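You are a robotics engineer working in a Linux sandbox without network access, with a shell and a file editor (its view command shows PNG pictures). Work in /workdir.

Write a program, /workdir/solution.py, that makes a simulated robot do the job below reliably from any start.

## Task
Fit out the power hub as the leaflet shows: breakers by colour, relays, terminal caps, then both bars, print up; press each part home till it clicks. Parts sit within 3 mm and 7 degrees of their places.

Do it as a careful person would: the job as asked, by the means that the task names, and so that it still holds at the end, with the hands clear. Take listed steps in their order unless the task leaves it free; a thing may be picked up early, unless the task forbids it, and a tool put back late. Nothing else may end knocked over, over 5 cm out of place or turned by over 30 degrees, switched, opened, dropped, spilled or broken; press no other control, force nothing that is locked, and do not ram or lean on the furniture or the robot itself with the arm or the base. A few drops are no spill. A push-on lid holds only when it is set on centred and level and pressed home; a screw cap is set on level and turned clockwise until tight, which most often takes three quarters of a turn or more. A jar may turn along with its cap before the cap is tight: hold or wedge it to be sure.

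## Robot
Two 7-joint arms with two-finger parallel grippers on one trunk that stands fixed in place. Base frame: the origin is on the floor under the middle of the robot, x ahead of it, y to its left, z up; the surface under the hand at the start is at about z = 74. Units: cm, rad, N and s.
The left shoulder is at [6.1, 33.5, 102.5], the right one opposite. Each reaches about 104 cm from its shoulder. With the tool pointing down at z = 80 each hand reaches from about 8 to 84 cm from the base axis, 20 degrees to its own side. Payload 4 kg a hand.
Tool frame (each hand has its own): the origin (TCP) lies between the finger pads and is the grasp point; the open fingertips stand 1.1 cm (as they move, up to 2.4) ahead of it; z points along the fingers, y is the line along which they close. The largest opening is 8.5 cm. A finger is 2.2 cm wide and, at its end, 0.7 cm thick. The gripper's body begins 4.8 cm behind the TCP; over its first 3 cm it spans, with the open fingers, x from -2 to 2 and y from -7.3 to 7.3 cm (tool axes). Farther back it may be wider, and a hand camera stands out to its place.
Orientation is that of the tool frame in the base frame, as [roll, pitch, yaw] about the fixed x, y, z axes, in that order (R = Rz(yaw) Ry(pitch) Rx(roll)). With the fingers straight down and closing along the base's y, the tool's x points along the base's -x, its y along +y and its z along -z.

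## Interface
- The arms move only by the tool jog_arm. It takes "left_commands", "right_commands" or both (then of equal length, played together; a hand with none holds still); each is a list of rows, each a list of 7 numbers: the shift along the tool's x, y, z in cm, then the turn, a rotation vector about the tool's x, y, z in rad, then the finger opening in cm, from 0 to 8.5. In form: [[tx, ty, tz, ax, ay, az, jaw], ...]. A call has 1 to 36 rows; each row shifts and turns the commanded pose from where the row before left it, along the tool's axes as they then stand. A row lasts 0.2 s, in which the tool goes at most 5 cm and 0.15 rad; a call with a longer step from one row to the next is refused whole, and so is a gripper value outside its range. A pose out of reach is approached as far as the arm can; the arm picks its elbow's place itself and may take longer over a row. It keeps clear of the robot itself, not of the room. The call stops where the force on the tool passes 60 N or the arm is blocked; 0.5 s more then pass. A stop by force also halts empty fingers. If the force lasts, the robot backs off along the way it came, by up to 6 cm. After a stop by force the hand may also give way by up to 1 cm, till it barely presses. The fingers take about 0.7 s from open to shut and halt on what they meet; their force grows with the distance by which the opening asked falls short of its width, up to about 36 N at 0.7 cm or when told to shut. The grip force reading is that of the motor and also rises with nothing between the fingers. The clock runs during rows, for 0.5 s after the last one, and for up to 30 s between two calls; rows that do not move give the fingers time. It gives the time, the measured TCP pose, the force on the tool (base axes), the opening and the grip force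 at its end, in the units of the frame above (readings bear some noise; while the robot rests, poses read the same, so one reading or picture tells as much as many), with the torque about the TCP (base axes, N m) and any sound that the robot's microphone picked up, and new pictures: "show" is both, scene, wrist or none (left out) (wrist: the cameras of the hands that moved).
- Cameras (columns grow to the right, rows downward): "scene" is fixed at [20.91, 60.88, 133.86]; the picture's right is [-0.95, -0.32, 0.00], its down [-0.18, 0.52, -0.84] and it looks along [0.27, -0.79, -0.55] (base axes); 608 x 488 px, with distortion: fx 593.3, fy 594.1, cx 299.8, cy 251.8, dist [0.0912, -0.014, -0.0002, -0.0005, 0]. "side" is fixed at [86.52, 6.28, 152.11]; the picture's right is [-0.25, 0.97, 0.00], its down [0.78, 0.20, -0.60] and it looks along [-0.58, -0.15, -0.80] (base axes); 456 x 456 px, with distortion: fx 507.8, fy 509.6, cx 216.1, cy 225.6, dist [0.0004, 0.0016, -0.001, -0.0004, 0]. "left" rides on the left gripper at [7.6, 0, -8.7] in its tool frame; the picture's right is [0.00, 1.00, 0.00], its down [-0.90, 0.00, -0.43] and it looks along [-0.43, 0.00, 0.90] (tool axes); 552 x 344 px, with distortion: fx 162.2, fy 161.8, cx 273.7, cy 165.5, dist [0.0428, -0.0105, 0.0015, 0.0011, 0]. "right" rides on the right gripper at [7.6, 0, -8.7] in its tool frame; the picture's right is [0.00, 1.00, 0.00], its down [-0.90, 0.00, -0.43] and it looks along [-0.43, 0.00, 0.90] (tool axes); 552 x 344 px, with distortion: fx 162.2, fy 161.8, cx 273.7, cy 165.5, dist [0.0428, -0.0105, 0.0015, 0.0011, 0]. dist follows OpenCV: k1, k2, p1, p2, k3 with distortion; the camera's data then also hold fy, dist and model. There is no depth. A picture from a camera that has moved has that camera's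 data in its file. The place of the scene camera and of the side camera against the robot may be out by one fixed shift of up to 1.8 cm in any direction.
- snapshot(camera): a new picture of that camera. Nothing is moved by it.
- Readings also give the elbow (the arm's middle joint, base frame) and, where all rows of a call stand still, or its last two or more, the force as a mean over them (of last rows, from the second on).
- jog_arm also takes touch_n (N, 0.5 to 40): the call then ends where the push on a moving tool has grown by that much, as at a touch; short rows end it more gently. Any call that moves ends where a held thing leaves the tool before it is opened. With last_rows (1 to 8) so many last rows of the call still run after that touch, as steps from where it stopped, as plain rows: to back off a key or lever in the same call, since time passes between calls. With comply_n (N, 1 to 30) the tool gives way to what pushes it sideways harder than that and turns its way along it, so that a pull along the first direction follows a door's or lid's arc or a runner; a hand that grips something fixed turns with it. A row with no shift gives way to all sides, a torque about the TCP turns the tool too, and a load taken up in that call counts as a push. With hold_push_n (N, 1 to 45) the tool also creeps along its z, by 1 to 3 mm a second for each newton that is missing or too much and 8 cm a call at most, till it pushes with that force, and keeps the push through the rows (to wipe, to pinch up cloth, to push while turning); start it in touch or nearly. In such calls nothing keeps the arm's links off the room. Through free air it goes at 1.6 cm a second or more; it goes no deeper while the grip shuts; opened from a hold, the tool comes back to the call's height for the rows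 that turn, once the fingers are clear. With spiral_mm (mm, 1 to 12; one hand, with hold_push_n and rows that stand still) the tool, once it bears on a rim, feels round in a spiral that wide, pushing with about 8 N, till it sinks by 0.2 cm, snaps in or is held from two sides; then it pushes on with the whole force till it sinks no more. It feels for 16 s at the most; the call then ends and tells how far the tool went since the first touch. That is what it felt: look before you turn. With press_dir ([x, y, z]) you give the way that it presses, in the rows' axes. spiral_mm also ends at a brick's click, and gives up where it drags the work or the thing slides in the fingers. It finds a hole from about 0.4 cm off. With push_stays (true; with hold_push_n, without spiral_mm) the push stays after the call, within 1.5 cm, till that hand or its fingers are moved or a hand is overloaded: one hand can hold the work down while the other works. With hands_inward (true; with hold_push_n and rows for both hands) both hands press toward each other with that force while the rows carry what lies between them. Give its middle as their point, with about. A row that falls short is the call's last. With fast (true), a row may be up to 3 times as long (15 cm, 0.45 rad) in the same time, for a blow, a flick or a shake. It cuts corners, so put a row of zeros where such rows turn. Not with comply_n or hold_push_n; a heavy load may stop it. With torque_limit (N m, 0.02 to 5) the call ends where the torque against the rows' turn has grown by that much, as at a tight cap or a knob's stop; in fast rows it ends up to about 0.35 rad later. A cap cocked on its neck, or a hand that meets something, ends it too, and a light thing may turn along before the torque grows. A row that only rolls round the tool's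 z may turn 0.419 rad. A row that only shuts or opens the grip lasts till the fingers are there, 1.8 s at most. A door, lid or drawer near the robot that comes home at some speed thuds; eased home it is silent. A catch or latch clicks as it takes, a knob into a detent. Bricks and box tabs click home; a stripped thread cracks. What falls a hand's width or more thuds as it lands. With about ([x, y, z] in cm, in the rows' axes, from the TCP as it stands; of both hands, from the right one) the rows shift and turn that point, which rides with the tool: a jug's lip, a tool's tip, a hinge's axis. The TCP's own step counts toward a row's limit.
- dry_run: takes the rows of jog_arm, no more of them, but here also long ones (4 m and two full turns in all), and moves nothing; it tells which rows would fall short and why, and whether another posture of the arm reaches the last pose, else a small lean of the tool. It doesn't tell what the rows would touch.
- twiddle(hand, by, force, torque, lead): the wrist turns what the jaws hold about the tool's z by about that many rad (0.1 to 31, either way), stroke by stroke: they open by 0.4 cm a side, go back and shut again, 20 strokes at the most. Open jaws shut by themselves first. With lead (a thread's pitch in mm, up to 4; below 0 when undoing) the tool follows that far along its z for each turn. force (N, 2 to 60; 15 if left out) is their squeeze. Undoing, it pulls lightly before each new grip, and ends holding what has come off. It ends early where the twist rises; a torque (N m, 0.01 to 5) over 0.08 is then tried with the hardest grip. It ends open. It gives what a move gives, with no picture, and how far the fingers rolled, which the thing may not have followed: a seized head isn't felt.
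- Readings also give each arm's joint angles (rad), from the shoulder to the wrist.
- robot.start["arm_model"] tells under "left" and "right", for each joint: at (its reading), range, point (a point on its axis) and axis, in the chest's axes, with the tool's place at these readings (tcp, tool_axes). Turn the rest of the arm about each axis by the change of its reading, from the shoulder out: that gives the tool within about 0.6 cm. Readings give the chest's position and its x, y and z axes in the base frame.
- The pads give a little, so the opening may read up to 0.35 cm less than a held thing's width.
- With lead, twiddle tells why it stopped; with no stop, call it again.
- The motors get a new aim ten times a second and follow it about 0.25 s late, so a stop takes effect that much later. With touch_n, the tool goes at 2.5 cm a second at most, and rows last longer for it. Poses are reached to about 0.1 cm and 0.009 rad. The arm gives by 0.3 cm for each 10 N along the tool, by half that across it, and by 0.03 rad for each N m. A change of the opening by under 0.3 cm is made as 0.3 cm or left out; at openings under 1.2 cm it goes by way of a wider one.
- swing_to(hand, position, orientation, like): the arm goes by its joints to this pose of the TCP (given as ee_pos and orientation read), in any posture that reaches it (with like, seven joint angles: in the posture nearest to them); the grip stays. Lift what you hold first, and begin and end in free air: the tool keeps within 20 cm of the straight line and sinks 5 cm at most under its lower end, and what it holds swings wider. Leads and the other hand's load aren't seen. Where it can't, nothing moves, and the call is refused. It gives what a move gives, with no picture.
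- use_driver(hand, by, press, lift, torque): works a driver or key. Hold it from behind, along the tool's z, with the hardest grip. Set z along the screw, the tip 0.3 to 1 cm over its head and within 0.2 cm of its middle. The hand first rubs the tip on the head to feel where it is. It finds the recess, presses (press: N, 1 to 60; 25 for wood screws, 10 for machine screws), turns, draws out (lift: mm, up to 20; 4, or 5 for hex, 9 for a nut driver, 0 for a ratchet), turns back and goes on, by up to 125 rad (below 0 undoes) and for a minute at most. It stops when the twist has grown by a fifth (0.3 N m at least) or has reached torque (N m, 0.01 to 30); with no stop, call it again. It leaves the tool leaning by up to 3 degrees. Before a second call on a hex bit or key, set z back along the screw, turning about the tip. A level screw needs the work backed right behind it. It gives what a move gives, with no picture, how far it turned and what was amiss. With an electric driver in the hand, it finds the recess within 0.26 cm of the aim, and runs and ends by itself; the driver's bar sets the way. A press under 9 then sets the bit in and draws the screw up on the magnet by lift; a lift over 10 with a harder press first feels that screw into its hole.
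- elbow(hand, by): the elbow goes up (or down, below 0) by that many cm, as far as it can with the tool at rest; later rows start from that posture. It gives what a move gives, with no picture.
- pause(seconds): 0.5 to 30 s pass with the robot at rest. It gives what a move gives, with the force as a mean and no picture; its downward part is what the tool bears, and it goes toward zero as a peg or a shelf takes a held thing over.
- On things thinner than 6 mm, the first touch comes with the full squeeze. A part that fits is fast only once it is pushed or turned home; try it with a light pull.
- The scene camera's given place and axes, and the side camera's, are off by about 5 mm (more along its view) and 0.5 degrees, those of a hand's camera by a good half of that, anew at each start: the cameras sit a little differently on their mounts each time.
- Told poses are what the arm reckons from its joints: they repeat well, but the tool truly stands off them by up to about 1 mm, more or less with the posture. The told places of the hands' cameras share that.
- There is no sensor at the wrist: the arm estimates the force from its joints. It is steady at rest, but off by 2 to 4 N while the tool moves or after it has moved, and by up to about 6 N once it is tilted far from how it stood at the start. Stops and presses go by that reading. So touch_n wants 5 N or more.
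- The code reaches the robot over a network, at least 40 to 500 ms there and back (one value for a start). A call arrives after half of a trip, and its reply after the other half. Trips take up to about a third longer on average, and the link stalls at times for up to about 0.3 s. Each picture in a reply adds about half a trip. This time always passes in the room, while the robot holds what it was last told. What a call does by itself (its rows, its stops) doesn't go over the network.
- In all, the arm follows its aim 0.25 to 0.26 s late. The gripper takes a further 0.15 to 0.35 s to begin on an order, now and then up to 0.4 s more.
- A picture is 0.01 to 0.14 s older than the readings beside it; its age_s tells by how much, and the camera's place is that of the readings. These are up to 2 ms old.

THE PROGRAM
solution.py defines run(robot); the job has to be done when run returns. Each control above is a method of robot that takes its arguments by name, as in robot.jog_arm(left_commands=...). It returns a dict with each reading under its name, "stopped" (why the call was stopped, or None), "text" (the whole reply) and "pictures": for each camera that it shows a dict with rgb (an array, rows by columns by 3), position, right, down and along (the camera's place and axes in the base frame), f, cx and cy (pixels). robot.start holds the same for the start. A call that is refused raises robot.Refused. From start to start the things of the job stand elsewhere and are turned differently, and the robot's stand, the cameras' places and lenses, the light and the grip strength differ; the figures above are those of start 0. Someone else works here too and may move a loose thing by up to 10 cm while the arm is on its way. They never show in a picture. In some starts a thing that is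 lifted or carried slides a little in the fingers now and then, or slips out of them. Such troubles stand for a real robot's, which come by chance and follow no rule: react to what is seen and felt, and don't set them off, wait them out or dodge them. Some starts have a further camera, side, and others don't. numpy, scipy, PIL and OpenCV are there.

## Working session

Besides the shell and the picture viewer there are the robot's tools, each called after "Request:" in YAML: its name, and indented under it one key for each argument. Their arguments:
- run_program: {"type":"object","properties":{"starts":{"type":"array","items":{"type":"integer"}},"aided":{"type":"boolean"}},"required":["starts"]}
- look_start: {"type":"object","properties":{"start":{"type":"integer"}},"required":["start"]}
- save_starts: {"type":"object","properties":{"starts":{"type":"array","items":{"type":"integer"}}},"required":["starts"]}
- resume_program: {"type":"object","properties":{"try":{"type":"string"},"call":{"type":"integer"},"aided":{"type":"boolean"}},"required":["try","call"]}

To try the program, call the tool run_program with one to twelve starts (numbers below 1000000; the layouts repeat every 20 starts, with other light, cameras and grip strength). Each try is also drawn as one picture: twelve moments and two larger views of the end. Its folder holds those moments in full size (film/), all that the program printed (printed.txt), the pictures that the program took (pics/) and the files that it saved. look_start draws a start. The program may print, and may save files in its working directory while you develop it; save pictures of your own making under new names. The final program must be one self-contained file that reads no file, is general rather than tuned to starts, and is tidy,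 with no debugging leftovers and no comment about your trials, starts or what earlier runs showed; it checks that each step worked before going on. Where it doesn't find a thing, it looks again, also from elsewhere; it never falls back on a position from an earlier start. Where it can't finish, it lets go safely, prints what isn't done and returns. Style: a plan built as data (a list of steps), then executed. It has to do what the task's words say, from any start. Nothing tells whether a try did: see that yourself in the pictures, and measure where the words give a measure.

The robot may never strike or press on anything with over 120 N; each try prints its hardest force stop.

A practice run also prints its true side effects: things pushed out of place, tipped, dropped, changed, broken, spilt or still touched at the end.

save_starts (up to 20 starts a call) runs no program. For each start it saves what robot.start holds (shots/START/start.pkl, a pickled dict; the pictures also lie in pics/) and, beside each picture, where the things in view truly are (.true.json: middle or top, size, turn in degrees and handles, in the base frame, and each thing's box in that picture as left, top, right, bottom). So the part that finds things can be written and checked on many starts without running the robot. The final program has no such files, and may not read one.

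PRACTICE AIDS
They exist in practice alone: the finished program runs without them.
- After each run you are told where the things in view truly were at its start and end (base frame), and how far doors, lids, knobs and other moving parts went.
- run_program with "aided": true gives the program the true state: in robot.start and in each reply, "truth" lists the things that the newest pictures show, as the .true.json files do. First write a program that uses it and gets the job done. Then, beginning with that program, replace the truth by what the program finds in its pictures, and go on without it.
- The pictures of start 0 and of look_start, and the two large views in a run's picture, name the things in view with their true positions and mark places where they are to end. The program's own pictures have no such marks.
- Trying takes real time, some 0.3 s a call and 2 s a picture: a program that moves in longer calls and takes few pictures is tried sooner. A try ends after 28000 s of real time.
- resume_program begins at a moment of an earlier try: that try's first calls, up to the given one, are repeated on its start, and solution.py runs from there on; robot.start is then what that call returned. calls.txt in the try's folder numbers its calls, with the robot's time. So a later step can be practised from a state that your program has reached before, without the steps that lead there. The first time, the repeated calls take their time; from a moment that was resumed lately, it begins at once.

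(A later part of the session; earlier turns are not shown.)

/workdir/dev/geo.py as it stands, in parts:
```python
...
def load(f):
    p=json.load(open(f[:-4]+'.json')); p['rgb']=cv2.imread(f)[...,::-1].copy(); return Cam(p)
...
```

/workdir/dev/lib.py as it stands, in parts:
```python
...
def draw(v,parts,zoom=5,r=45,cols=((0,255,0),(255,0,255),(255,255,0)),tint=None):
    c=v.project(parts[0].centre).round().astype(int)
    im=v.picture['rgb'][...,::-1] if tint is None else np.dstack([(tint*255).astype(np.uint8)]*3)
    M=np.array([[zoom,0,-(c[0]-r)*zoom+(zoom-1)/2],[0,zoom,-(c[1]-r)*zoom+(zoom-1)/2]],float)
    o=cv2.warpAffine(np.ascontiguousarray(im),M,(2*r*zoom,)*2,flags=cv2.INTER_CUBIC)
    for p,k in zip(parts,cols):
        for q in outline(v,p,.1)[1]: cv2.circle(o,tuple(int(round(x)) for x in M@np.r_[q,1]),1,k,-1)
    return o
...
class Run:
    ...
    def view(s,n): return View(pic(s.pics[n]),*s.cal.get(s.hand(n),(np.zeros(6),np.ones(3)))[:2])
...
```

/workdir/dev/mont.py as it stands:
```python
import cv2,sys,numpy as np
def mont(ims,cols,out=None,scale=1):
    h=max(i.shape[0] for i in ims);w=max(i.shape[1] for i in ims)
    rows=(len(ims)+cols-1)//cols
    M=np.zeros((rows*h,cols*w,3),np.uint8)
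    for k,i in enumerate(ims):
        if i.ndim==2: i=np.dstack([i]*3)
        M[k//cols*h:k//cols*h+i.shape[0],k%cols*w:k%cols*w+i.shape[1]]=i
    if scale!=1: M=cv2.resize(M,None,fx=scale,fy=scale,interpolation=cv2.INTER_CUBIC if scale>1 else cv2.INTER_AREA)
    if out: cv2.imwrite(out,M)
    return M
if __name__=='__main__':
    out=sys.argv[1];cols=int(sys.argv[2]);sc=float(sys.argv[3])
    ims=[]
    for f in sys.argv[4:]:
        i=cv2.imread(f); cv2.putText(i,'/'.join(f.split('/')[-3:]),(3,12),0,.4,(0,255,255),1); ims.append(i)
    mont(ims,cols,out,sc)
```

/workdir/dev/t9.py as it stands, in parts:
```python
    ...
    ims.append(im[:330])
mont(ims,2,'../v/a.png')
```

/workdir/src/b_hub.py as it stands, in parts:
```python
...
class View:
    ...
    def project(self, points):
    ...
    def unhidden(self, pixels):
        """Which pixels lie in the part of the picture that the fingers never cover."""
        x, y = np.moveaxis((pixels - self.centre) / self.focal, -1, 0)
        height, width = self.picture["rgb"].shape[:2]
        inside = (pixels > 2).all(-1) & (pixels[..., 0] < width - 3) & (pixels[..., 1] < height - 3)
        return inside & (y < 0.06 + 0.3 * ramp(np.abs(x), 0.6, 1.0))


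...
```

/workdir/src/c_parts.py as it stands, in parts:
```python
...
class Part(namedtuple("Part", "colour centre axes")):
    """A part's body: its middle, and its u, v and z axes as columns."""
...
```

```bash
cd /workdir; cat dev/harness.py dev/lib.py dev/build.py dev/t10.py; for s in 4 16 8 17; do echo "#### $s"; grep -n -E "Could|NO CLICK|pop|SLID|MOVED|^!|recover" runs/011_start$s/log.txt | cut -c1-260; done; for s in 9 13 18 5; do echo "#### $s"; grep -n -E "Could|NO CLICK|pop|SLID|MOVED|^!|recover" runs/011_start$s/log.txt | cut -c1-260; done
```

```text
import pickle as _pickle, traceback as _tb
_run = run
class _Spy:
    def __init__(s, robot):
        s._r = robot; s.start = robot.start; s.Refused = robot.Refused; s.log = []; s.n = 0; s.last = robot.start; s.rel = None; s.p = np.zeros(3)
        s.known = [(x['name'], np.array(x['centre'])) for x in robot.start.get('truth', [])]
    def __getattr__(s, name):
        def call(**k):
            r = getattr(s._r, name)(**k); s.n += 1
            s.log.append((s.n, name, k, {a: b for a, b in r.items() if a != 'pictures'}))
            if 'clock' in r: s.last = r
            odd = [x for x in r['text'].split('\n') if not x.startswith(('left_', 'right_', 'chest', 'clock', 'left joints', 'right joints', 'heard: snap', 'truth'))]
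            if r.get('stopped') or (odd and name == 'jog_arm' and not r.get('pictures')): print('    !', s.n, r.get('stopped'), odd[:3])
            if r.get('truth') and name == 'jog_arm':
                hand = 'left' if 'left_commands' in k else 'right'
                from scipy.spatial.transform import Rotation as _R
                tcp = np.array(r[hand + '_ee_pos']); ax = _R.from_euler('xyz', r[hand + '_orientation']).as_matrix()
                p = tcp + 3 * ax[:, 2]
                t = min(r['truth'], key=lambda t: np.linalg.norm(np.array(t['centre']) - p) - 3 * ('bar' in t['name'] and abs(r[hand + '_finger_gap'] - 1.7) < 0.3))
                rel = (np.array(t['centre']) - tcp) @ ax
                if r[hand + '_gripper_force'] > 15 and r[hand + '_finger_gap'] > 0.5:
                    if s.rel is None: s.rel = (rel, t['tilt'])
                    elif np.abs(rel - s.rel[0]).max() > 0.17 or abs(t['tilt'] - s.rel[1]) > 2:
                        print('    SLID', s.n, t['name'], (rel - s.rel[0]).round(2), 'tilt', t['tilt'], 'yaw', t['yaw']); s.rel = (rel, t['tilt'])
                else: s.rel = None
                now = [(x['name'], np.array(x['centre']), x) for x in r['truth']]
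                for nm, c, x in now:
                    if s.known and not any(nm == a and np.linalg.norm(c - b) < 0.5 for a, b in s.known) and not (s.rel is not None and x is t) and np.linalg.norm(c - s.p) > 2.5:
                        print('    MOVED', s.n, nm, x['centre'], x['yaw'], 'tilt', x['tilt'], 'tcp', tcp)
                    s.known.append((nm, c)) if not any(nm == a and np.linalg.norm(c - b) < 0.5 for a, b in s.known) else 0
                s.p = p
            return r
        return call
def run(robot):
    import sys
    spy = _Spy(robot); out = sys.stdout; sys.stdout = open('log.txt', 'w')
    try: _run(spy)
    except Exception: print(_tb.format_exc())
    finally:
        _pickle.dump(spy.log, open('log.pkl', 'wb')); sys.stdout.close(); sys.stdout = out
        print(''.join(l[:160].rstrip() + '\n' for l in open('log.txt') if l.startswith(('Could', 'The hub', 'Not', 'Trace')) or 'NO CLICK' in l or 'Error' in l)[-700:], 'calls', spy.n, 'clock', spy.last['clock'])
import glob,json,pickle,cv2,numpy as np,time,sys
src=''.join(open(f).read() for f in sorted(glob.glob('/workdir/src/[a-z]_*.py')))
exec(compile(src,'sol','exec'))
from mont import mont
np.set_printoptions(precision=3,suppress=True,linewidth=160)
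def pic(f):
    p=json.load(open(f[:-4]+'.json')); p['rgb']=cv2.imread(f)[...,::-1].copy(); return p
HT=pickle.load(open('/workdir/dev/hubs_true.pkl','rb'))
def draw(v,parts,zoom=5,r=45,cols=((0,255,0),(255,0,255),(255,255,0)),tint=None):
    c=v.project(parts[0].centre).round().astype(int)
    im=v.picture['rgb'][...,::-1] if tint is None else np.dstack([(tint*255).astype(np.uint8)]*3)
    M=np.array([[zoom,0,-(c[0]-r)*zoom+(zoom-1)/2],[0,zoom,-(c[1]-r)*zoom+(zoom-1)/2]],float)
    o=cv2.warpAffine(np.ascontiguousarray(im),M,(2*r*zoom,)*2,flags=cv2.INTER_CUBIC)
    for p,k in zip(parts,cols):
        for q in outline(v,p,.1)[1]: cv2.circle(o,tuple(int(round(x)) for x in M@np.r_[q,1]),1,k,-1)
    return o
COL={'relay':'blue','retaining bar':'white'}
col=lambda t:COL.get(t['name'],t['name'].split()[0])
class Run:
    def __init__(s,d):
        import re,os
        s.d=d; s.L={n:(name,k,r) for n,name,k,r in pickle.load(open(d+'/log.pkl','rb'))}
        s.start=int(re.search(r'start(\d+)',d).group(1)); s.hub0=Hub(*HT[s.start%20],0); s.cal={}
        s.pics={int(os.path.basename(f).split('_')[0]):f for f in sorted(glob.glob(d+'/pics/*.png')) if 'left' in f or 'right' in f}; s.pics.pop(0,None)
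        s.pics=dict(zip([n for n,(name,k,r) in s.L.items() if k.get('show') or name=='snapshot'],[s.pics[n] for n in sorted(s.pics)]))
        txt=open(d+('/log.txt' if os.path.exists(d+'/log.txt') else '/printed.txt')).read()
        for h in('left','right'):
            m=re.search(r'cal %s \[(.*?)\] \[(.*?)\] \[(.*?)\]'%h,txt,re.S)
            if m: f,hb,w=[np.array(g.split(),float) for g in m.groups()]; s.cal[h]=(f,w,Hub(*hb))
    def hand(s,n): return 'left' if 'left' in s.pics[n] else 'right'
    def view(s,n): return View(pic(s.pics[n]),*s.cal.get(s.hand(n),(np.zeros(6),np.ones(3)))[:2])
    def reply(s,n):
        while 'clock' not in s.L[n][2]: n-=1
        return s.L[n][2]
    def tool(s,n):
        r=s.reply(n);h=s.hand(n); return np.array(r[h+'_ee_pos']),Rotation.from_euler('xyz',r[h+'_orientation']).as_matrix()
    def holding(s,n): return s.reply(n)[s.hand(n)+'_gripper_force']>15 and s.reply(n)[s.hand(n)+'_finger_gap']>.5
    def near(s,n,drop=3):
        p=s.tool(n)[0]-[0,0,drop]; t=min(s.L[n][2]['truth'],key=lambda t:np.linalg.norm(np.array(t['centre'])-p)); return t,np.linalg.norm(np.array(t['centre'])-p)
    def part(s,n,t):
        c=col(t); off=np.r_[np.array(s.cal[s.hand(n)][2][:2])-s.hub0[:2],0]
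        return Part(c,np.array(t['centre'])+off+[0,0,KIND_OF[c].blades/2],spin(np.radians(t['yaw'])+np.pi/2))
import glob,sys
src=''.join(open(f).read() for f in sorted(glob.glob('/workdir/src/[a-z]_*.py')))
if sys.argv[1]=='final': src=''.join(l for l in src.splitlines(True) if not l.rstrip().endswith('#dev'))
else: src+=open('/workdir/dev/harness.py').read()
compile(src,'s','exec'); open('/workdir/solution.py','w').write(src); print(len(src.splitlines()),'lines')
from lib import *
R=Run(sys.argv[1])
for n in range(int(sys.argv[2]),int(sys.argv[3])+1):
    name,k,r=R.L[n]
    if name!='jog_arm': print(n,name); continue
    h='left' if 'left_commands' in k else 'right'; tcp=np.array(r[h+'_ee_pos']); ax=Rotation.from_euler('xyz',r[h+'_orientation']).as_matrix()
    T=[t for t in r.get('truth',[]) if len(sys.argv)<5 or sys.argv[4] in t['name']]
    t=min(T,key=lambda t:np.linalg.norm(np.array(t['centre'])-tcp-3*ax[:,2])) if T else None
    print(n,r['clock'],h[0],len(k[h+'_commands']),tcp,'gap',r[h+'_finger_gap'],'F',r[h+'_contact_force'],t and (t['name'],t['centre'],t['yaw'],t['tilt'],((np.array(t['centre'])-tcp)@ax).round(2).tolist()),r['stopped'] or '',re.findall('heard:.*',r['text']) or '')
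#### 4
13:    MOVED 24 orange breaker [38.9, 13.1, 75.9] -83.0 tilt 109 tcp [47.65  8.26 87.03]
14:Could not fit the orange breaker at 1.0 in the near row: the left arm was stopped: stopped in row 12 (left hand): the held thing left the tool; the commanded pose is now the measured one
15:recover 0.0 0.0
28:    MOVED 52 green breaker [36.8, -4.0, 76.0] -87.0 tilt 139 tcp [45.68 -1.31 87.03]
29:Could not fit the green breaker at -1.4 in the near row: the left arm was stopped: stopped in row 11 (left hand): the held thing left the tool; the commanded pose is now the measured one
30:recover 0.0 0.0
31:    MOVED 54 green breaker [35.8, -3.2, 75.7] -82.0 tilt 180 tcp [45.65 -1.31 87.  ]
44:Could not fit the orange breaker at -3.8 in the near row: the fingers closed to 0.0 cm instead of 0.9
45:recover 0.0 0.0
54:Could not fit the orange breaker at -3.8 in the near row: the fingers closed to 0.0 cm instead of 0.9
55:recover 0.0 0.0
75:Could not fit the green breaker at -8.6 in the near row: the fingers closed to 0.08 cm instead of 0.9
76:recover 0.0 0.08
77:    MOVED 139 green breaker [35.9, -1.6, 74.8] -69.0 tilt 102 tcp [34.43 -3.42 86.98]
98:Could not fit the orange breaker at -1.4 in the far row: the fingers closed to 0.0 cm instead of 0.9
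99:recover 0.0 0.0
108:Could not fit the orange breaker at -1.4 in the far row: the fingers closed to 0.0 cm instead of 0.9
109:recover 0.0 0.0
118:Could not fit the orange breaker at -1.4 in the far row: the fingers closed to 0.0 cm instead of 0.9
#### 16
20:    SLID 41 green breaker [ 0.12 -0.1   0.27] tilt 1 yaw -90.0
45:    SLID 106 green breaker [ 0.08 -0.18 -0.04] tilt 0 yaw 90.0
65:    SLID 153 green breaker [ 0.01 -0.06  0.21] tilt 0 yaw 90.0
103:    MOVED 239 black terminal cap [49.5, -15.1, 75.0] 111.0 tilt 0 tcp [48.34 -9.21 81.74]
105:Could not fit the black cap at 10.3 in the near row: the black part isn't where it was
106:recover 3.2 3.19
#### 8
104:    MOVED 259 retaining bar [45.1, 1.9, 74.5] -83.0 tilt 0 tcp [51.09  0.22 81.12]
106:Could not fit the white bar at -3.8 in the near row: the white part isn't where it was
107:recover 2.6 2.6
108:    MOVED 261 retaining bar [44.0, 2.2, 74.5] -83.0 tilt 0 tcp [51.09  0.21 87.03]
#### 17
44:    MOVED 104 yellow breaker [70.5, -5.0, 77.7] -90.0 tilt 0 tcp [70.81 -4.93 81.9 ]
64:    MOVED 150 relay [72.3, -26.0, 76.5] -1.0 tilt 0 tcp [ 66.74 -25.89  79.5 ]
66:    MOVED 151 yellow breaker [62.7, -25.8, 76.4] -1.0 tilt 0 tcp [ 66.7  -25.89  81.55]
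88:    SLID 205 relay [ 0.18 -0.04  0.01] tilt 1 yaw 91.0
101:    SLID 238 black terminal cap [ 0.08  0.03 -0.26] tilt 1 yaw 170.0
107:    MOVED 248 retaining bar [53.5, -11.0, 74.5] -99.0 tilt 0 tcp [56.01 -6.29 78.88]
109:Could not fit the white bar at -3.8 in the far row: the fingers met something on the way down
110:recover 2.6 2.59
#### 9
14:    MOVED 31 orange breaker [59.5, 0.0, 77.7] -91.0 tilt 0 tcp [ 5.957e+01 -4.000e-02  8.181e+01]
73:    SLID 172 relay [0.04 0.18 0.02] tilt 0 yaw 90.0
102:    SLID 251 yellow breaker [-5.05 -0.04  2.02] tilt 0 yaw -90.0
103:    MOVED 251 retaining bar [65.5, -4.8, 80.3] -90.0 tilt 1 tcp [65.54  1.38 82.72]
#### 13
#### 18
68:    MOVED 161 yellow breaker [65.5, -14.6, 77.7] 90.0 tilt 0 tcp [ 65.39 -14.5   81.77]
#### 5
37:    SLID 85 green breaker [0.19 0.13 0.06] tilt 0 yaw 90.0
55:    SLID 128 green breaker [0.16 0.21 0.06] tilt 1 yaw 90.0
63:    SLID 144 orange breaker [0.2  0.12 0.06] tilt 1 yaw 90.0
65:    MOVED 148 orange breaker [60.5, -12.2, 77.7] 90.0 tilt 0 tcp [ 60.64 -12.23  81.89]
72:    MOVED 162 yellow breaker [60.5, -14.6, 77.7] 90.0 tilt 0 tcp [ 60.67 -14.67  81.86]
90:    SLID 197 relay [ 0.02 -0.19  0.06] tilt 1 yaw 90.0
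102:    SLID 232 black terminal cap [-0.18 -0.08 -0.01] tilt 1 yaw 9.0
```

```bash
cd /workdir; sed -n 1,50p runs/011_start4/log.txt | cut -c1-220; cd dev; python3 t10.py ../runs/011_start4 19 27 | cut -c1-260; python3 t10.py ../runs/011_start4 47 55 green| cut -c1-260; ls ../runs/011_start4 ../runs/011_start4/film
```

```text
ready [-0.986  0.272 -0.977  1.656  0.234  1.333  2.613] [ 41.96  41.02 105.06]
ready [-0.986  0.274 -0.972  1.653  0.227  1.335  2.623] [ 42.02 -41.02 105.06]
hub [52.41  3.74 -0.  ] 28
  close [52.44  3.83 -0.  ] 28
cal left [ 0.074  0.055 -0.49   0.003  0.001  0.001] [ 5.2416e+01  3.8740e+00 -2.0000e-03] [1.05 1.03 0.92]
loose bla:0.44:29.6,-10.1,7 blu:0.71:52.0,24.6,75 blu:0.41:57.3,-16.3,126 blu:0.35:57.4,-18.3,105 gre:0.72:39.1,28.5,73 gre:0.63:36.7,-10.9,77 gre:0.59:40.6,-12.1,77 ora:0.83:42.9,27.4,74 ora:0.80:31.3,30.8,75 ora:0.74:4
cal right [ 0.047  0.145  0.546 -0.003  0.     0.001] [52.441  4.065  0.   ] [1.1  1.01 0.89]
loose bla:0.84:29.7,-10.0,1 blu:0.71:57.6,-16.9,74 blu:0.71:52.0,24.6,75 gre:0.80:36.8,-10.8,73 gre:0.78:40.7,-12.0,73 gre:0.72:39.1,28.5,73 ora:0.85:52.1,-15.3,74 ora:0.83:42.9,27.4,74 ora:0.80:31.3,30.8,75 ora:0.74:46.
== Seat(colour='orange', u=-3.0, v=1.0)
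  look left 0.86 moved [0.1 0.1 0. ] -2.1 at [31.42 30.87 77.  ] yaw 72.6
  grip gap 0.92 off [0.04 0.05 0.01] F [-0.94  0.39  0.61] lean -0.15 yaw 1.27>0.00 cost 6.2
    ! 24 stopped in row 12 (left hand): the held thing left the tool; the commanded pose is now the measured one ['heard: thud', 'stopped in row 12 (left hand): the held thing left the tool; the commanded pose is now the
    MOVED 24 orange breaker [38.9, 13.1, 75.9] -83.0 tilt 109 tcp [47.65  8.26 87.03]
Could not fit the orange breaker at 1.0 in the near row: the left arm was stopped: stopped in row 12 (left hand): the held thing left the tool; the commanded pose is now the measured one
recover 0.0 0.0
loose bla:0.42:29.6,-10.1,-0 bla:0.33:45.4,-3.3,1 blu:0.72:52.0,24.6,75 blu:0.41:57.3,-16.3,127 blu:0.34:57.6,-18.4,110 gre:0.74:39.1,28.6,73 gre:0.63:36.7,-10.9,76 gre:0.59:40.6,-12.1,77 ora:0.83:42.9,27.4,75 ora:0.74:4
loose bla:0.85:29.7,-10.0,-5 bla:0.33:45.4,-3.3,1 bla:0.28:57.1,-16.9,-10 blu:0.72:52.0,24.6,75 blu:0.71:57.6,-16.9,74 gre:0.79:40.7,-11.9,73 gre:0.78:36.8,-10.8,73 gre:0.74:39.1,28.6,73 ora:0.85:52.2,-15.3,74 ora:0.83:4
== Seat(colour='orange', u=-3.0, v=1.0)
  look left 0.80 moved [0.02 0.07 0.  ] 1.6 at [46.71 26.3  77.  ] yaw 73.1
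  grip gap 0.89 off [ 0.04 -0.02 -0.02] F [-1.8   0.78  0.73] lean -0.0 yaw 1.28>0.00 cost 4.9
  held 0.59 shift [ 0.02 -0.05  0.01] turn [0.    0.001 0.002] marks 12/12 [ 0.   -0.02] 0.001
  lead (0, 0) aim 0.65 depth 0.71 off [0.02 0.02] F [-1.78 -0.48 -0.22]
  press 0.09/6 -0.01/15 ['snap']  lean 0.00
== Seat(colour='green', u=-3.0, v=-1.4)
  look left 0.85 moved [-0.  -0.1  0. ] 0.8 at [ 36.79 -10.95  77.  ] yaw 73.6
  grip gap 0.89 off [ 0.04 -0.05 -0.  ] F [-0.57  0.12 -0.44] lean -0.0 yaw 1.28>0.00 cost 3.3
    ! 52 stopped in row 11 (left hand): the held thing left the tool; the commanded pose is now the measured one ['stopped in row 11 (left hand): the held thing left the tool; the commanded pose is now the measured one']
    MOVED 52 green breaker [36.8, -4.0, 76.0] -87.0 tilt 139 tcp [45.68 -1.31 87.03]
Could not fit the green breaker at -1.4 in the near row: the left arm was stopped: stopped in row 11 (left hand): the held thing left the tool; the commanded pose is now the measured one
recover 0.0 0.0
    MOVED 54 green breaker [35.8, -3.2, 75.7] -82.0 tilt 180 tcp [45.65 -1.31 87.  ]
loose bla:0.44:29.6,-10.1,4 blu:0.72:52.0,24.6,75 blu:0.41:57.3,-16.4,128 blu:0.33:57.6,-18.6,109 gre:0.73:39.0,28.5,73 gre:0.59:40.6,-12.1,77 gre:0.56:36.1,-1.5,9 ora:0.85:42.8,27.4,75 ora:0.59:52.1,-15.7,76 ora:0.58:39
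loose bla:0.85:29.7,-10.0,4 bla:0.19:52.9,27.3,-7 blu:0.72:52.0,24.6,75 blu:0.71:57.6,-16.9,74 gre:0.78:40.7,-12.0,73 gre:0.73:39.0,28.5,73 gre:0.56:36.1,-1.5,9 gre:0.54:35.1,-3.8,10 ora:0.85:42.8,27.4,75 ora:0.84:52.1,-
== Seat(colour='green', u=-3.0, v=-1.4)
  look left 0.88 moved [-0.02  0.05  0.  ] 0.7 at [39.02 28.58 77.  ] yaw 73.8
  grip gap 0.89 off [ 0.01 -0.04 -0.01] F [-2.03  0.    0.77] lean -0.0 yaw 1.29>0.00 cost 2.4
  held 0.48 shift [ 0.04  0.05 -0.  ] turn [-0.    -0.    -0.001] marks 11/11 [ 0.02 -0.01] 0.003
  lead (0, 0) aim 0.65 depth 0.61 off [-0.02  0.08] F [-2.55  1.19 -1.08]
  press 0.09/6 -0.01/12 ['snap']  lean 0.00
== Seat(colour='orange', u=-3.0, v=-3.8)
  look left 0.64 moved [0.04 0.71 0.  ] -10.1 at [38.84 12.53 77.  ] yaw 24.1
    ! 77 stopped in row 2 (left hand): the held thing left the tool; the commanded pose is now the measured one ['stopped in row 2 (left hand): the held thing left the tool; the commanded pose is now the measured one']
  grip gap 0.0 off [0.01 0.01 0.02] F [-0.76 -0.78  0.4 ] lean -0.0 yaw 0.42>0.00 cost 2.3
Could not fit the orange breaker at -3.8 in the near row: the fingers closed to 0.0 cm instead of 0.9
recover 0.0 0.0
loose bla:0.41:29.6,-10.1,2 blu:0.72:52.0,24.6,75 blu:0.42:57.3,-16.4,128 blu:0.33:57.6,-18.6,109 gre:0.59:40.6,-12.1,77 gre:0.56:36.1,-1.5,8 ora:0.85:42.8,27.4,75 ora:0.74:38.5,12.4,91 ora:0.60:52.1,-15.6,76 red:0.68:32
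loose bla:0.86:29.7,-10.0,16 blu:0.72:52.0,24.6,75 blu:0.71:57.6,-16.9,73 gre:0.79:40.7,-12.0,73 gre:0.56:36.1,-1.5,8 gre:0.52:35.1,-3.9,17 ora:0.85:52.2,-15.3,73 ora:0.85:42.8,27.4,75 ora:0.74:38.5,12.4,91 ora:0.62:38.5
== Seat(colour='orange', u=-3.0, v=-3.8)
  look left 0.62 moved [ 0.48 -1.27  0.  ] 36.7 at [38.99 11.12 77.  ] yaw 127.9
  look left 0.57 moved [ 0.66 -0.75  0.  ] -29.4 at [39.64 10.38 77.  ] yaw 98.6
19 62.8 l 11 [31.33 31.24 84.22] gap 1.97 F [0.3, -0.1, 1.1] ('orange breaker', [31.4, 31.0, 76.4], -17.0, 0, [-1.34, -0.16, 7.71])  
20 64.2 l 2 [31.58 31.19 82.13] gap 1.97 F [-0.9, -1.3, 0.5] ('orange breaker', [31.4, 31.0, 76.4], -17.0, 0, [-0.64, 0.1, 5.7])  
21 66.0 l 6 [31.57 31.26 79.64] gap 1.97 F [-0.9, 0.3, 0.3] ('orange breaker', [31.4, 31.0, 76.4], -17.0, 0, [-0.18, 0.09, 3.25])  
22 67.7 l 2 [31.57 31.26 79.65] gap 0.92 F [-0.8, 0.4, 0.6] ('orange breaker', [31.4, 31.0, 76.4], -18.0, 1, [-0.18, 0.09, 3.26])  
23 69.1 l 4 [31.5  31.22 81.64] gap 0.89 F [-0.7, -0.3, 0.7] ('orange breaker', [31.4, 31.0, 78.4], -18.0, 1, [-0.24, 0.03, 3.24])  
24 72.1 l 16 [47.65  8.26 87.03] gap 0.0 F [-0.4, 0.9, -0.7] ('orange breaker', [38.9, 13.1, 75.9], -83.0, 109, [6.11, 6.13, 12.21]) stopped in row 12 (left hand): the held thing left the tool; the commanded pose is now the measured one ['heard: thud']
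25 snapshot
26 74.0 l 2 [47.66  8.27 86.98] gap 1.49 F [0.0, 0.8, -0.9] ('orange breaker', [38.9, 13.1, 75.9], -83.0, 109, [6.14, 6.12, 12.16])  
27 75.9 l 5 [36.82 18.05 93.92] gap 1.49 F [-1.9, -0.8, -0.4] ('orange breaker', [38.9, 13.1, 75.9], -83.0, 109, [-2.09, -5.06, 17.99])  
47 119.6 l 15 [ 36.84 -10.88  84.05] gap 1.89 F [-1.4, 0.3, 0.4] ('green breaker', [36.9, -10.9, 76.4], -16.0, 0, [0.02, -0.08, 7.65])  
48 121.0 l 2 [ 36.76 -10.92  82.04] gap 1.89 F [-1.7, 0.0, 0.8] ('green breaker', [36.9, -10.9, 76.4], -16.0, 0, [-0.08, -0.1, 5.64])  
49 122.8 l 6 [ 36.83 -11.    79.49] gap 1.89 F [-0.8, 0.1, -0.6] ('green breaker', [36.9, -10.9, 76.4], -16.0, 0, [-0.12, -0.05, 3.09])  
50 124.4 l 2 [ 36.83 -11.    79.5 ] gap 0.89 F [-0.5, 0.2, -0.4] ('green breaker', [36.9, -10.9, 76.4], -16.0, 0, [-0.12, -0.05, 3.1])  
51 125.9 l 4 [ 36.88 -10.96  81.5 ] gap 0.89 F [-1.8, -0.3, -2.0] ('green breaker', [37.0, -10.8, 78.4], -16.0, 0, [-0.2, -0.08, 3.1])  
52 128.4 l 16 [45.68 -1.31 87.03] gap 0.0 F [-0.9, -0.4, 0.2] ('green breaker', [36.8, -4.0, 76.0], -87.0, 139, [9.22, 0.87, 11.04]) stopped in row 11 (left hand): the held thing left the tool; the commanded pose is now the measured one 
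53 snapshot
54 129.7 l 2 [45.65 -1.31 87.  ] gap 1.49 F [-0.7, -0.5, -0.2] ('green breaker', [35.8, -3.2, 75.7], -82.0, 180, [9.8, 1.96, 11.33])  
55 131.8 l 6 [36.77 18.03 93.95] gap 1.49 F [0.0, 0.0, -0.8] ('green breaker', [39.0, 28.7, 76.4], -17.0, 0, [-2.27, 10.56, 17.61])  
../runs/011_start4:
calls.txt
film
film.png
log.pkl
log.txt
pics
printed.txt
solution.py

../runs/011_start4/film:
00_0s.png
01_29s.png
02_54s.png
03_81s.png
04_109s.png
05_137s.png
06_173s.png
07_213s.png
08_253s.png
09_322s.png
10_398s.png
11_473s.png
```

```bash
cd /workdir; sed -n 100,125p runs/011_start17/log.txt | cut -c1-220; cd dev; python3 t10.py ../runs/011_start17 245 252 bar| cut -c1-260; python3 t10.py ../runs/011_start8 255 263 bar| cut -c1-260;  python3 t10.py ../runs/011_start16 235 242 black| cut -c1-260
```

```text
  grip gap 2.18 off [-0.03  0.03  0.  ] F [0.19 0.59 0.37] lean -0.0 yaw 0.00>-1.57 cost 0.5
    SLID 238 black terminal cap [ 0.08  0.03 -0.26] tilt 1 yaw 170.0
  held 0.46 shift [-0.26 -0.04 -0.  ] turn [0.    0.001 0.   ] marks 0/0 [0. 0.] 0.000
  lead (0, 0) aim 0.80 depth 0.77 off [ 0.03 -0.14] F [-2.62 -1.97 -0.91]
  press 0.05/3 0.01/9 -0.09/15 ['snap']  lean -0.01
== Seat(colour='white', u=3.0, v=-3.8)
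  look right 0.95 moved [-0.14 -0.07  0.  ] -0.4 at [56.03 -6.29 74.5 ] yaw 170.5
    MOVED 248 retaining bar [53.5, -11.0, 74.5] -99.0 tilt 0 tcp [56.01 -6.29 78.88]
    ! 249 stopped in row 5 (right hand): the force on the tool changed by as much as was asked; the commanded pose now lies on the row's line, as far along as the tool got ["stopped in row 5 (right hand): the force on th
Could not fit the white bar at -3.8 in the far row: the fingers met something on the way down
recover 2.6 2.59
loose whi:0.87:46.5,-12.3,173 whi:0.81:53.6,-11.0,171 whi:0.22:83.0,12.0,172
loose whi:0.87:46.5,-12.3,173 whi:0.81:53.6,-11.0,171 whi:0.22:83.0,12.0,172
== Seat(colour='white', u=3.0, v=-3.8)
  look right 0.95 moved [-0.1  -0.07  0.  ] -0.1 at [ 53.45 -11.05  74.5 ] yaw 171.1
  grip gap 1.59 off [ 0.01  0.04 -0.01] F [ 0.37 -0.27 -0.29] lean -0.0 yaw -1.73>-1.57 cost 2.1
  held 0.96 shift [ 0.02 -0.08 -0.01] turn [-0.    -0.005  0.005] marks 5/5 [-0.04  0.03] -0.002
  lead (0, 0) aim 0.70 depth 0.73 off [ 0.02 -0.02] F [ 1.74  1.15 -2.3 ]
  press 0.03/4 0.02/10 0.01/17 -0.07/22 ['snap']  lean -0.00
== Seat(colour='white', u=-3.0, v=-3.8)
  look right 0.95 moved [-0.06 -0.06  0.  ] -0.1 at [ 46.46 -12.31  74.5 ] yaw 173.1
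  grip gap 1.59 off [0.01 0.01 0.03] F [ 0.11  0.55 -2.42] lean -0.0 yaw -1.69>-1.57 cost 2.1
  held 0.97 shift [ 0.03 -0.1   0.  ] turn [0.    0.003 0.006] marks 5/5 [ 0.01 -0.01] -0.001
  lead (0, 0) aim 0.70 depth 0.72 off [-0.02 -0.04] F [-0.29  0.9  -1.77]
  press 0.07/5 0.06/12 0.05/19 -0.07/25 ['snap']  lean 0.00
The hub is fitted out.
245 519.3 r 4 [64.47  4.23 81.51] gap 0.0 F [-6.4, -3.7, 15.2] ('retaining bar', [56.2, -6.2, 74.5], -99.0, 0, [-10.55, -8.2, 6.91])  ['heard: snap']
246 520.6 r 3 [64.42  4.22 83.02] gap 0.0 F [-1.3, 0.2, -2.0] ('retaining bar', [56.2, -6.2, 74.5], -99.0, 0, [-10.52, -8.15, 8.46])  
247 525.3 r 9 [56.15 -6.22 81.17] gap 2.59 F [1.2, 2.3, -1.8] ('retaining bar', [56.2, -6.2, 74.5], -99.0, 0, [0.07, 0.04, 6.67])  
248 527.1 r 2 [56.01 -6.29 78.88] gap 2.59 F [1.5, 1.4, -1.4] ('retaining bar', [53.5, -11.0, 74.5], -99.0, 0, [-5.08, -1.69, 4.36])  
249 529.0 r 5 [56.13 -6.27 77.33] gap 2.59 F [0.0, 1.5, 0.0] ('retaining bar', [53.6, -11.0, 74.5], -99.0, 0, [-5.09, -1.71, 2.81]) stopped in row 5 (right hand): the force on the tool changed by as much as was asked; the commanded pose now lies on the row's l
250 snapshot
251 530.7 r 4 [56.19 -6.25 87.04] gap 3.07 F [0.2, 1.3, -2.2] ('retaining bar', [53.6, -11.0, 74.5], -99.0, 0, [-5.17, -1.78, 12.51])  
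252 534.4 r 14 [ 51.71 -19.99  93.93] gap 3.07 F [-0.1, 2.9, -2.0] ('retaining bar', [53.6, -11.0, 74.5], -99.0, 0, [-1.87, 8.96, 19.45])  
255 516.1 r 4 [70.55 -4.14 83.19] gap 0.0 F [-3.4, -2.1, 14.1] ('retaining bar', [70.5, -4.7, 80.1], -90.0, 0, [-0.85, -0.04, 3.02])  
256 517.5 r 4 [70.55 -4.14 83.18] gap 0.0 F [-6.0, -3.3, 20.2] ('retaining bar', [70.5, -4.7, 80.1], -90.0, 0, [-0.85, -0.04, 3.01])  
257 518.8 r 3 [70.55 -4.14 83.07] gap 0.0 F [-7.7, -4.4, 24.9] ('retaining bar', [70.5, -4.8, 80.0], -90.0, 0, [-0.95, -0.05, 2.99])  ['heard: snap']
258 520.4 r 4 [70.49 -4.18 84.63] gap 0.0 F [1.6, -0.5, 0.7] ('retaining bar', [70.5, -4.8, 80.0], -90.0, 0, [-1.08, 0.02, 4.54])  
259 523.9 r 11 [51.09  0.22 81.12] gap 2.6 F [2.3, 1.4, 0.8] ('retaining bar', [45.1, 1.9, 74.5], -83.0, 0, [1.51, -6.03, 6.62])  
260 snapshot
261 525.6 r 3 [51.09  0.21 87.03] gap 3.08 F [2.7, 1.3, 0.3] ('retaining bar', [44.0, 2.2, 74.5], -83.0, 0, [1.79, -7.16, 12.52])  
262 528.9 r 13 [ 51.98 -14.99  93.85] gap 3.08 F [2.4, -0.2, 2.2] ('retaining bar', [70.5, -4.8, 80.0], -90.0, 0, [-18.51, 10.18, 13.87])  
263 530.8 r 5 [ 66.97 -20.05  93.73] gap 3.08 F [1.4, 0.7, 1.7] ('retaining bar', [70.5, -4.8, 80.0], -90.0, 0, [-3.63, 15.23, 13.73])  
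235 476.0 l 7 [75.89  4.16 81.91] gap 0.0 F [-2.4, 2.6, 6.1] ('black terminal cap', [48.4, -9.3, 75.0], 109.0, 0, [-28.44, 13.27, -0.05])  
236 477.4 l 4 [75.91  4.13 81.83] gap 0.0 F [-4.3, 3.6, 11.4] ('black terminal cap', [48.4, -9.3, 75.0], 109.0, 0, [-28.44, 13.24, -0.14])  
237 478.8 l 4 [75.87  4.17 81.77] gap 0.0 F [-8.0, 5.1, 17.5] ('black terminal cap', [48.4, -9.3, 75.0], 109.0, 0, [-28.38, 13.28, -0.18])  ['heard: snap']
238 480.0 l 3 [75.8   4.14 83.14] gap 0.0 F [0.1, -0.7, 0.3] ('black terminal cap', [48.4, -9.3, 75.0], 109.0, 0, [-28.65, 13.25, 1.25])  
239 487.1 l 32 [48.34 -9.21 81.74] gap 3.19 F [-0.1, -0.5, 1.5] ('black terminal cap', [49.5, -15.1, 75.0], 111.0, 0, [-1.17, -5.9, 6.73])  
240 snapshot
241 488.6 l 3 [48.28 -9.16 87.01] gap 3.69 F [0.4, 0.0, 2.5] ('black terminal cap', [49.5, -15.1, 75.0], 111.0, 0, [-1.21, -5.94, 12.01])  
242 490.6 l 6 [56.7   8.06 93.83] gap 3.69 F [0.7, -1.1, 0.7] ('black terminal cap', [49.5, -15.1, 75.0], 111.0, 0, [7.2, -23.18, 18.81])  
```

```bash
cd /workdir/dev; cat > t11.py <<'E'
from lib import *
R=Run(sys.argv[1]); tiles=[]
name=sys.argv[2]
for n in sorted(R.pics):
    if n<24: continue
    for t in R.L[n][2].get('truth',[]):
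        if name in t['name'] and t['tilt']>20:
            v=R.view(n); d=np.linalg.norm(np.array(t['centre'])-v.origin)
            px=v.project(np.array(t['centre']))
            if v.unhidden(px) and d<32:
                print(n,t,round(d,1))
                o=draw(v,[Part('orange',np.array(t['centre']),np.eye(3))],zoom=4,r=36,cols=())
                cv2.putText(o,str(n),(3,14),0,.5,(255,255,255)); tiles.append(o)
tiles=tiles[:20]
while len(tiles)%5: tiles.append(tiles[0]*0)
cv2.imwrite('../v/a.png',np.vstack([np.hstack(tiles[i:i+5]) for i in range(0,len(tiles),5)]))
E
python3 t11.py ../runs/011_start4 breaker | cut -c1-250 | head -8; python3 - <<'E'
import json,glob,collections
for s in (0,4,7):
    names=set()
    c=collections.Counter()
    T=[]
    for f in glob.glob(f'/workdir/shots/{s}/pics/*.true.json'):
        d=json.load(open(f)); d=d if isinstance(d,list) else d.get('things',d)
        for t in d:
            k=(t['name'],tuple(t.get('centre',t.get('top',[]))))
            if k not in T: T.append(k)
    print(s,collections.Counter(k[0] for k in T))
E
```

```text
24 {'name': 'orange breaker', 'centre': [38.9, 13.1, 75.9], 'size': [0.9, 2.9, 3.4], 'yaw': -83.0, 'tilt': 109, 'foot_top_z': [74.0, 77.9]} 22.3
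25 {'name': 'orange breaker', 'centre': [38.9, 13.1, 75.9], 'size': [0.9, 2.9, 3.4], 'yaw': -83.0, 'tilt': 109, 'foot_top_z': [74.0, 77.9]} 22.3
26 {'name': 'orange breaker', 'centre': [38.9, 13.1, 75.9], 'size': [0.9, 2.9, 3.4], 'yaw': -83.0, 'tilt': 109, 'foot_top_z': [74.0, 77.9]} 22.2
27 {'name': 'orange breaker', 'centre': [38.9, 13.1, 75.9], 'size': [0.9, 2.9, 3.4], 'yaw': -83.0, 'tilt': 109, 'foot_top_z': [74.0, 77.9]} 29.3
28 {'name': 'orange breaker', 'centre': [38.9, 13.1, 75.9], 'size': [0.9, 2.9, 3.4], 'yaw': -83.0, 'tilt': 109, 'foot_top_z': [74.0, 77.9]} 29.4
38 {'name': 'orange breaker', 'centre': [38.9, 13.1, 75.9], 'size': [0.9, 2.9, 3.4], 'yaw': -83.0, 'tilt': 109, 'foot_top_z': [74.0, 77.9]} 18.2
52 {'name': 'orange breaker', 'centre': [38.9, 13.1, 75.9], 'size': [0.9, 2.9, 3.4], 'yaw': -83.0, 'tilt': 109, 'foot_top_z': [74.0, 77.9]} 26.6
52 {'name': 'green breaker', 'centre': [36.8, -4.0, 76.0], 'size': [0.9, 2.9, 3.4], 'yaw': -87.0, 'tilt': 139, 'foot_top_z': [74.0, 77.9]} 20.3
0 Counter({'orange breaker': 4, 'green breaker': 3, 'yellow breaker': 3, 'relay': 2, 'retaining bar': 2, 'black terminal cap': 1, 'red terminal cap': 1})
4 Counter({'orange breaker': 4, 'green breaker': 3, 'yellow breaker': 3, 'relay': 2, 'retaining bar': 2, 'black terminal cap': 1, 'red terminal cap': 1})
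7 Counter({'orange breaker': 4, 'green breaker': 3, 'yellow breaker': 3, 'relay': 2, 'retaining bar': 2, 'black terminal cap': 1, 'red terminal cap': 1})
```

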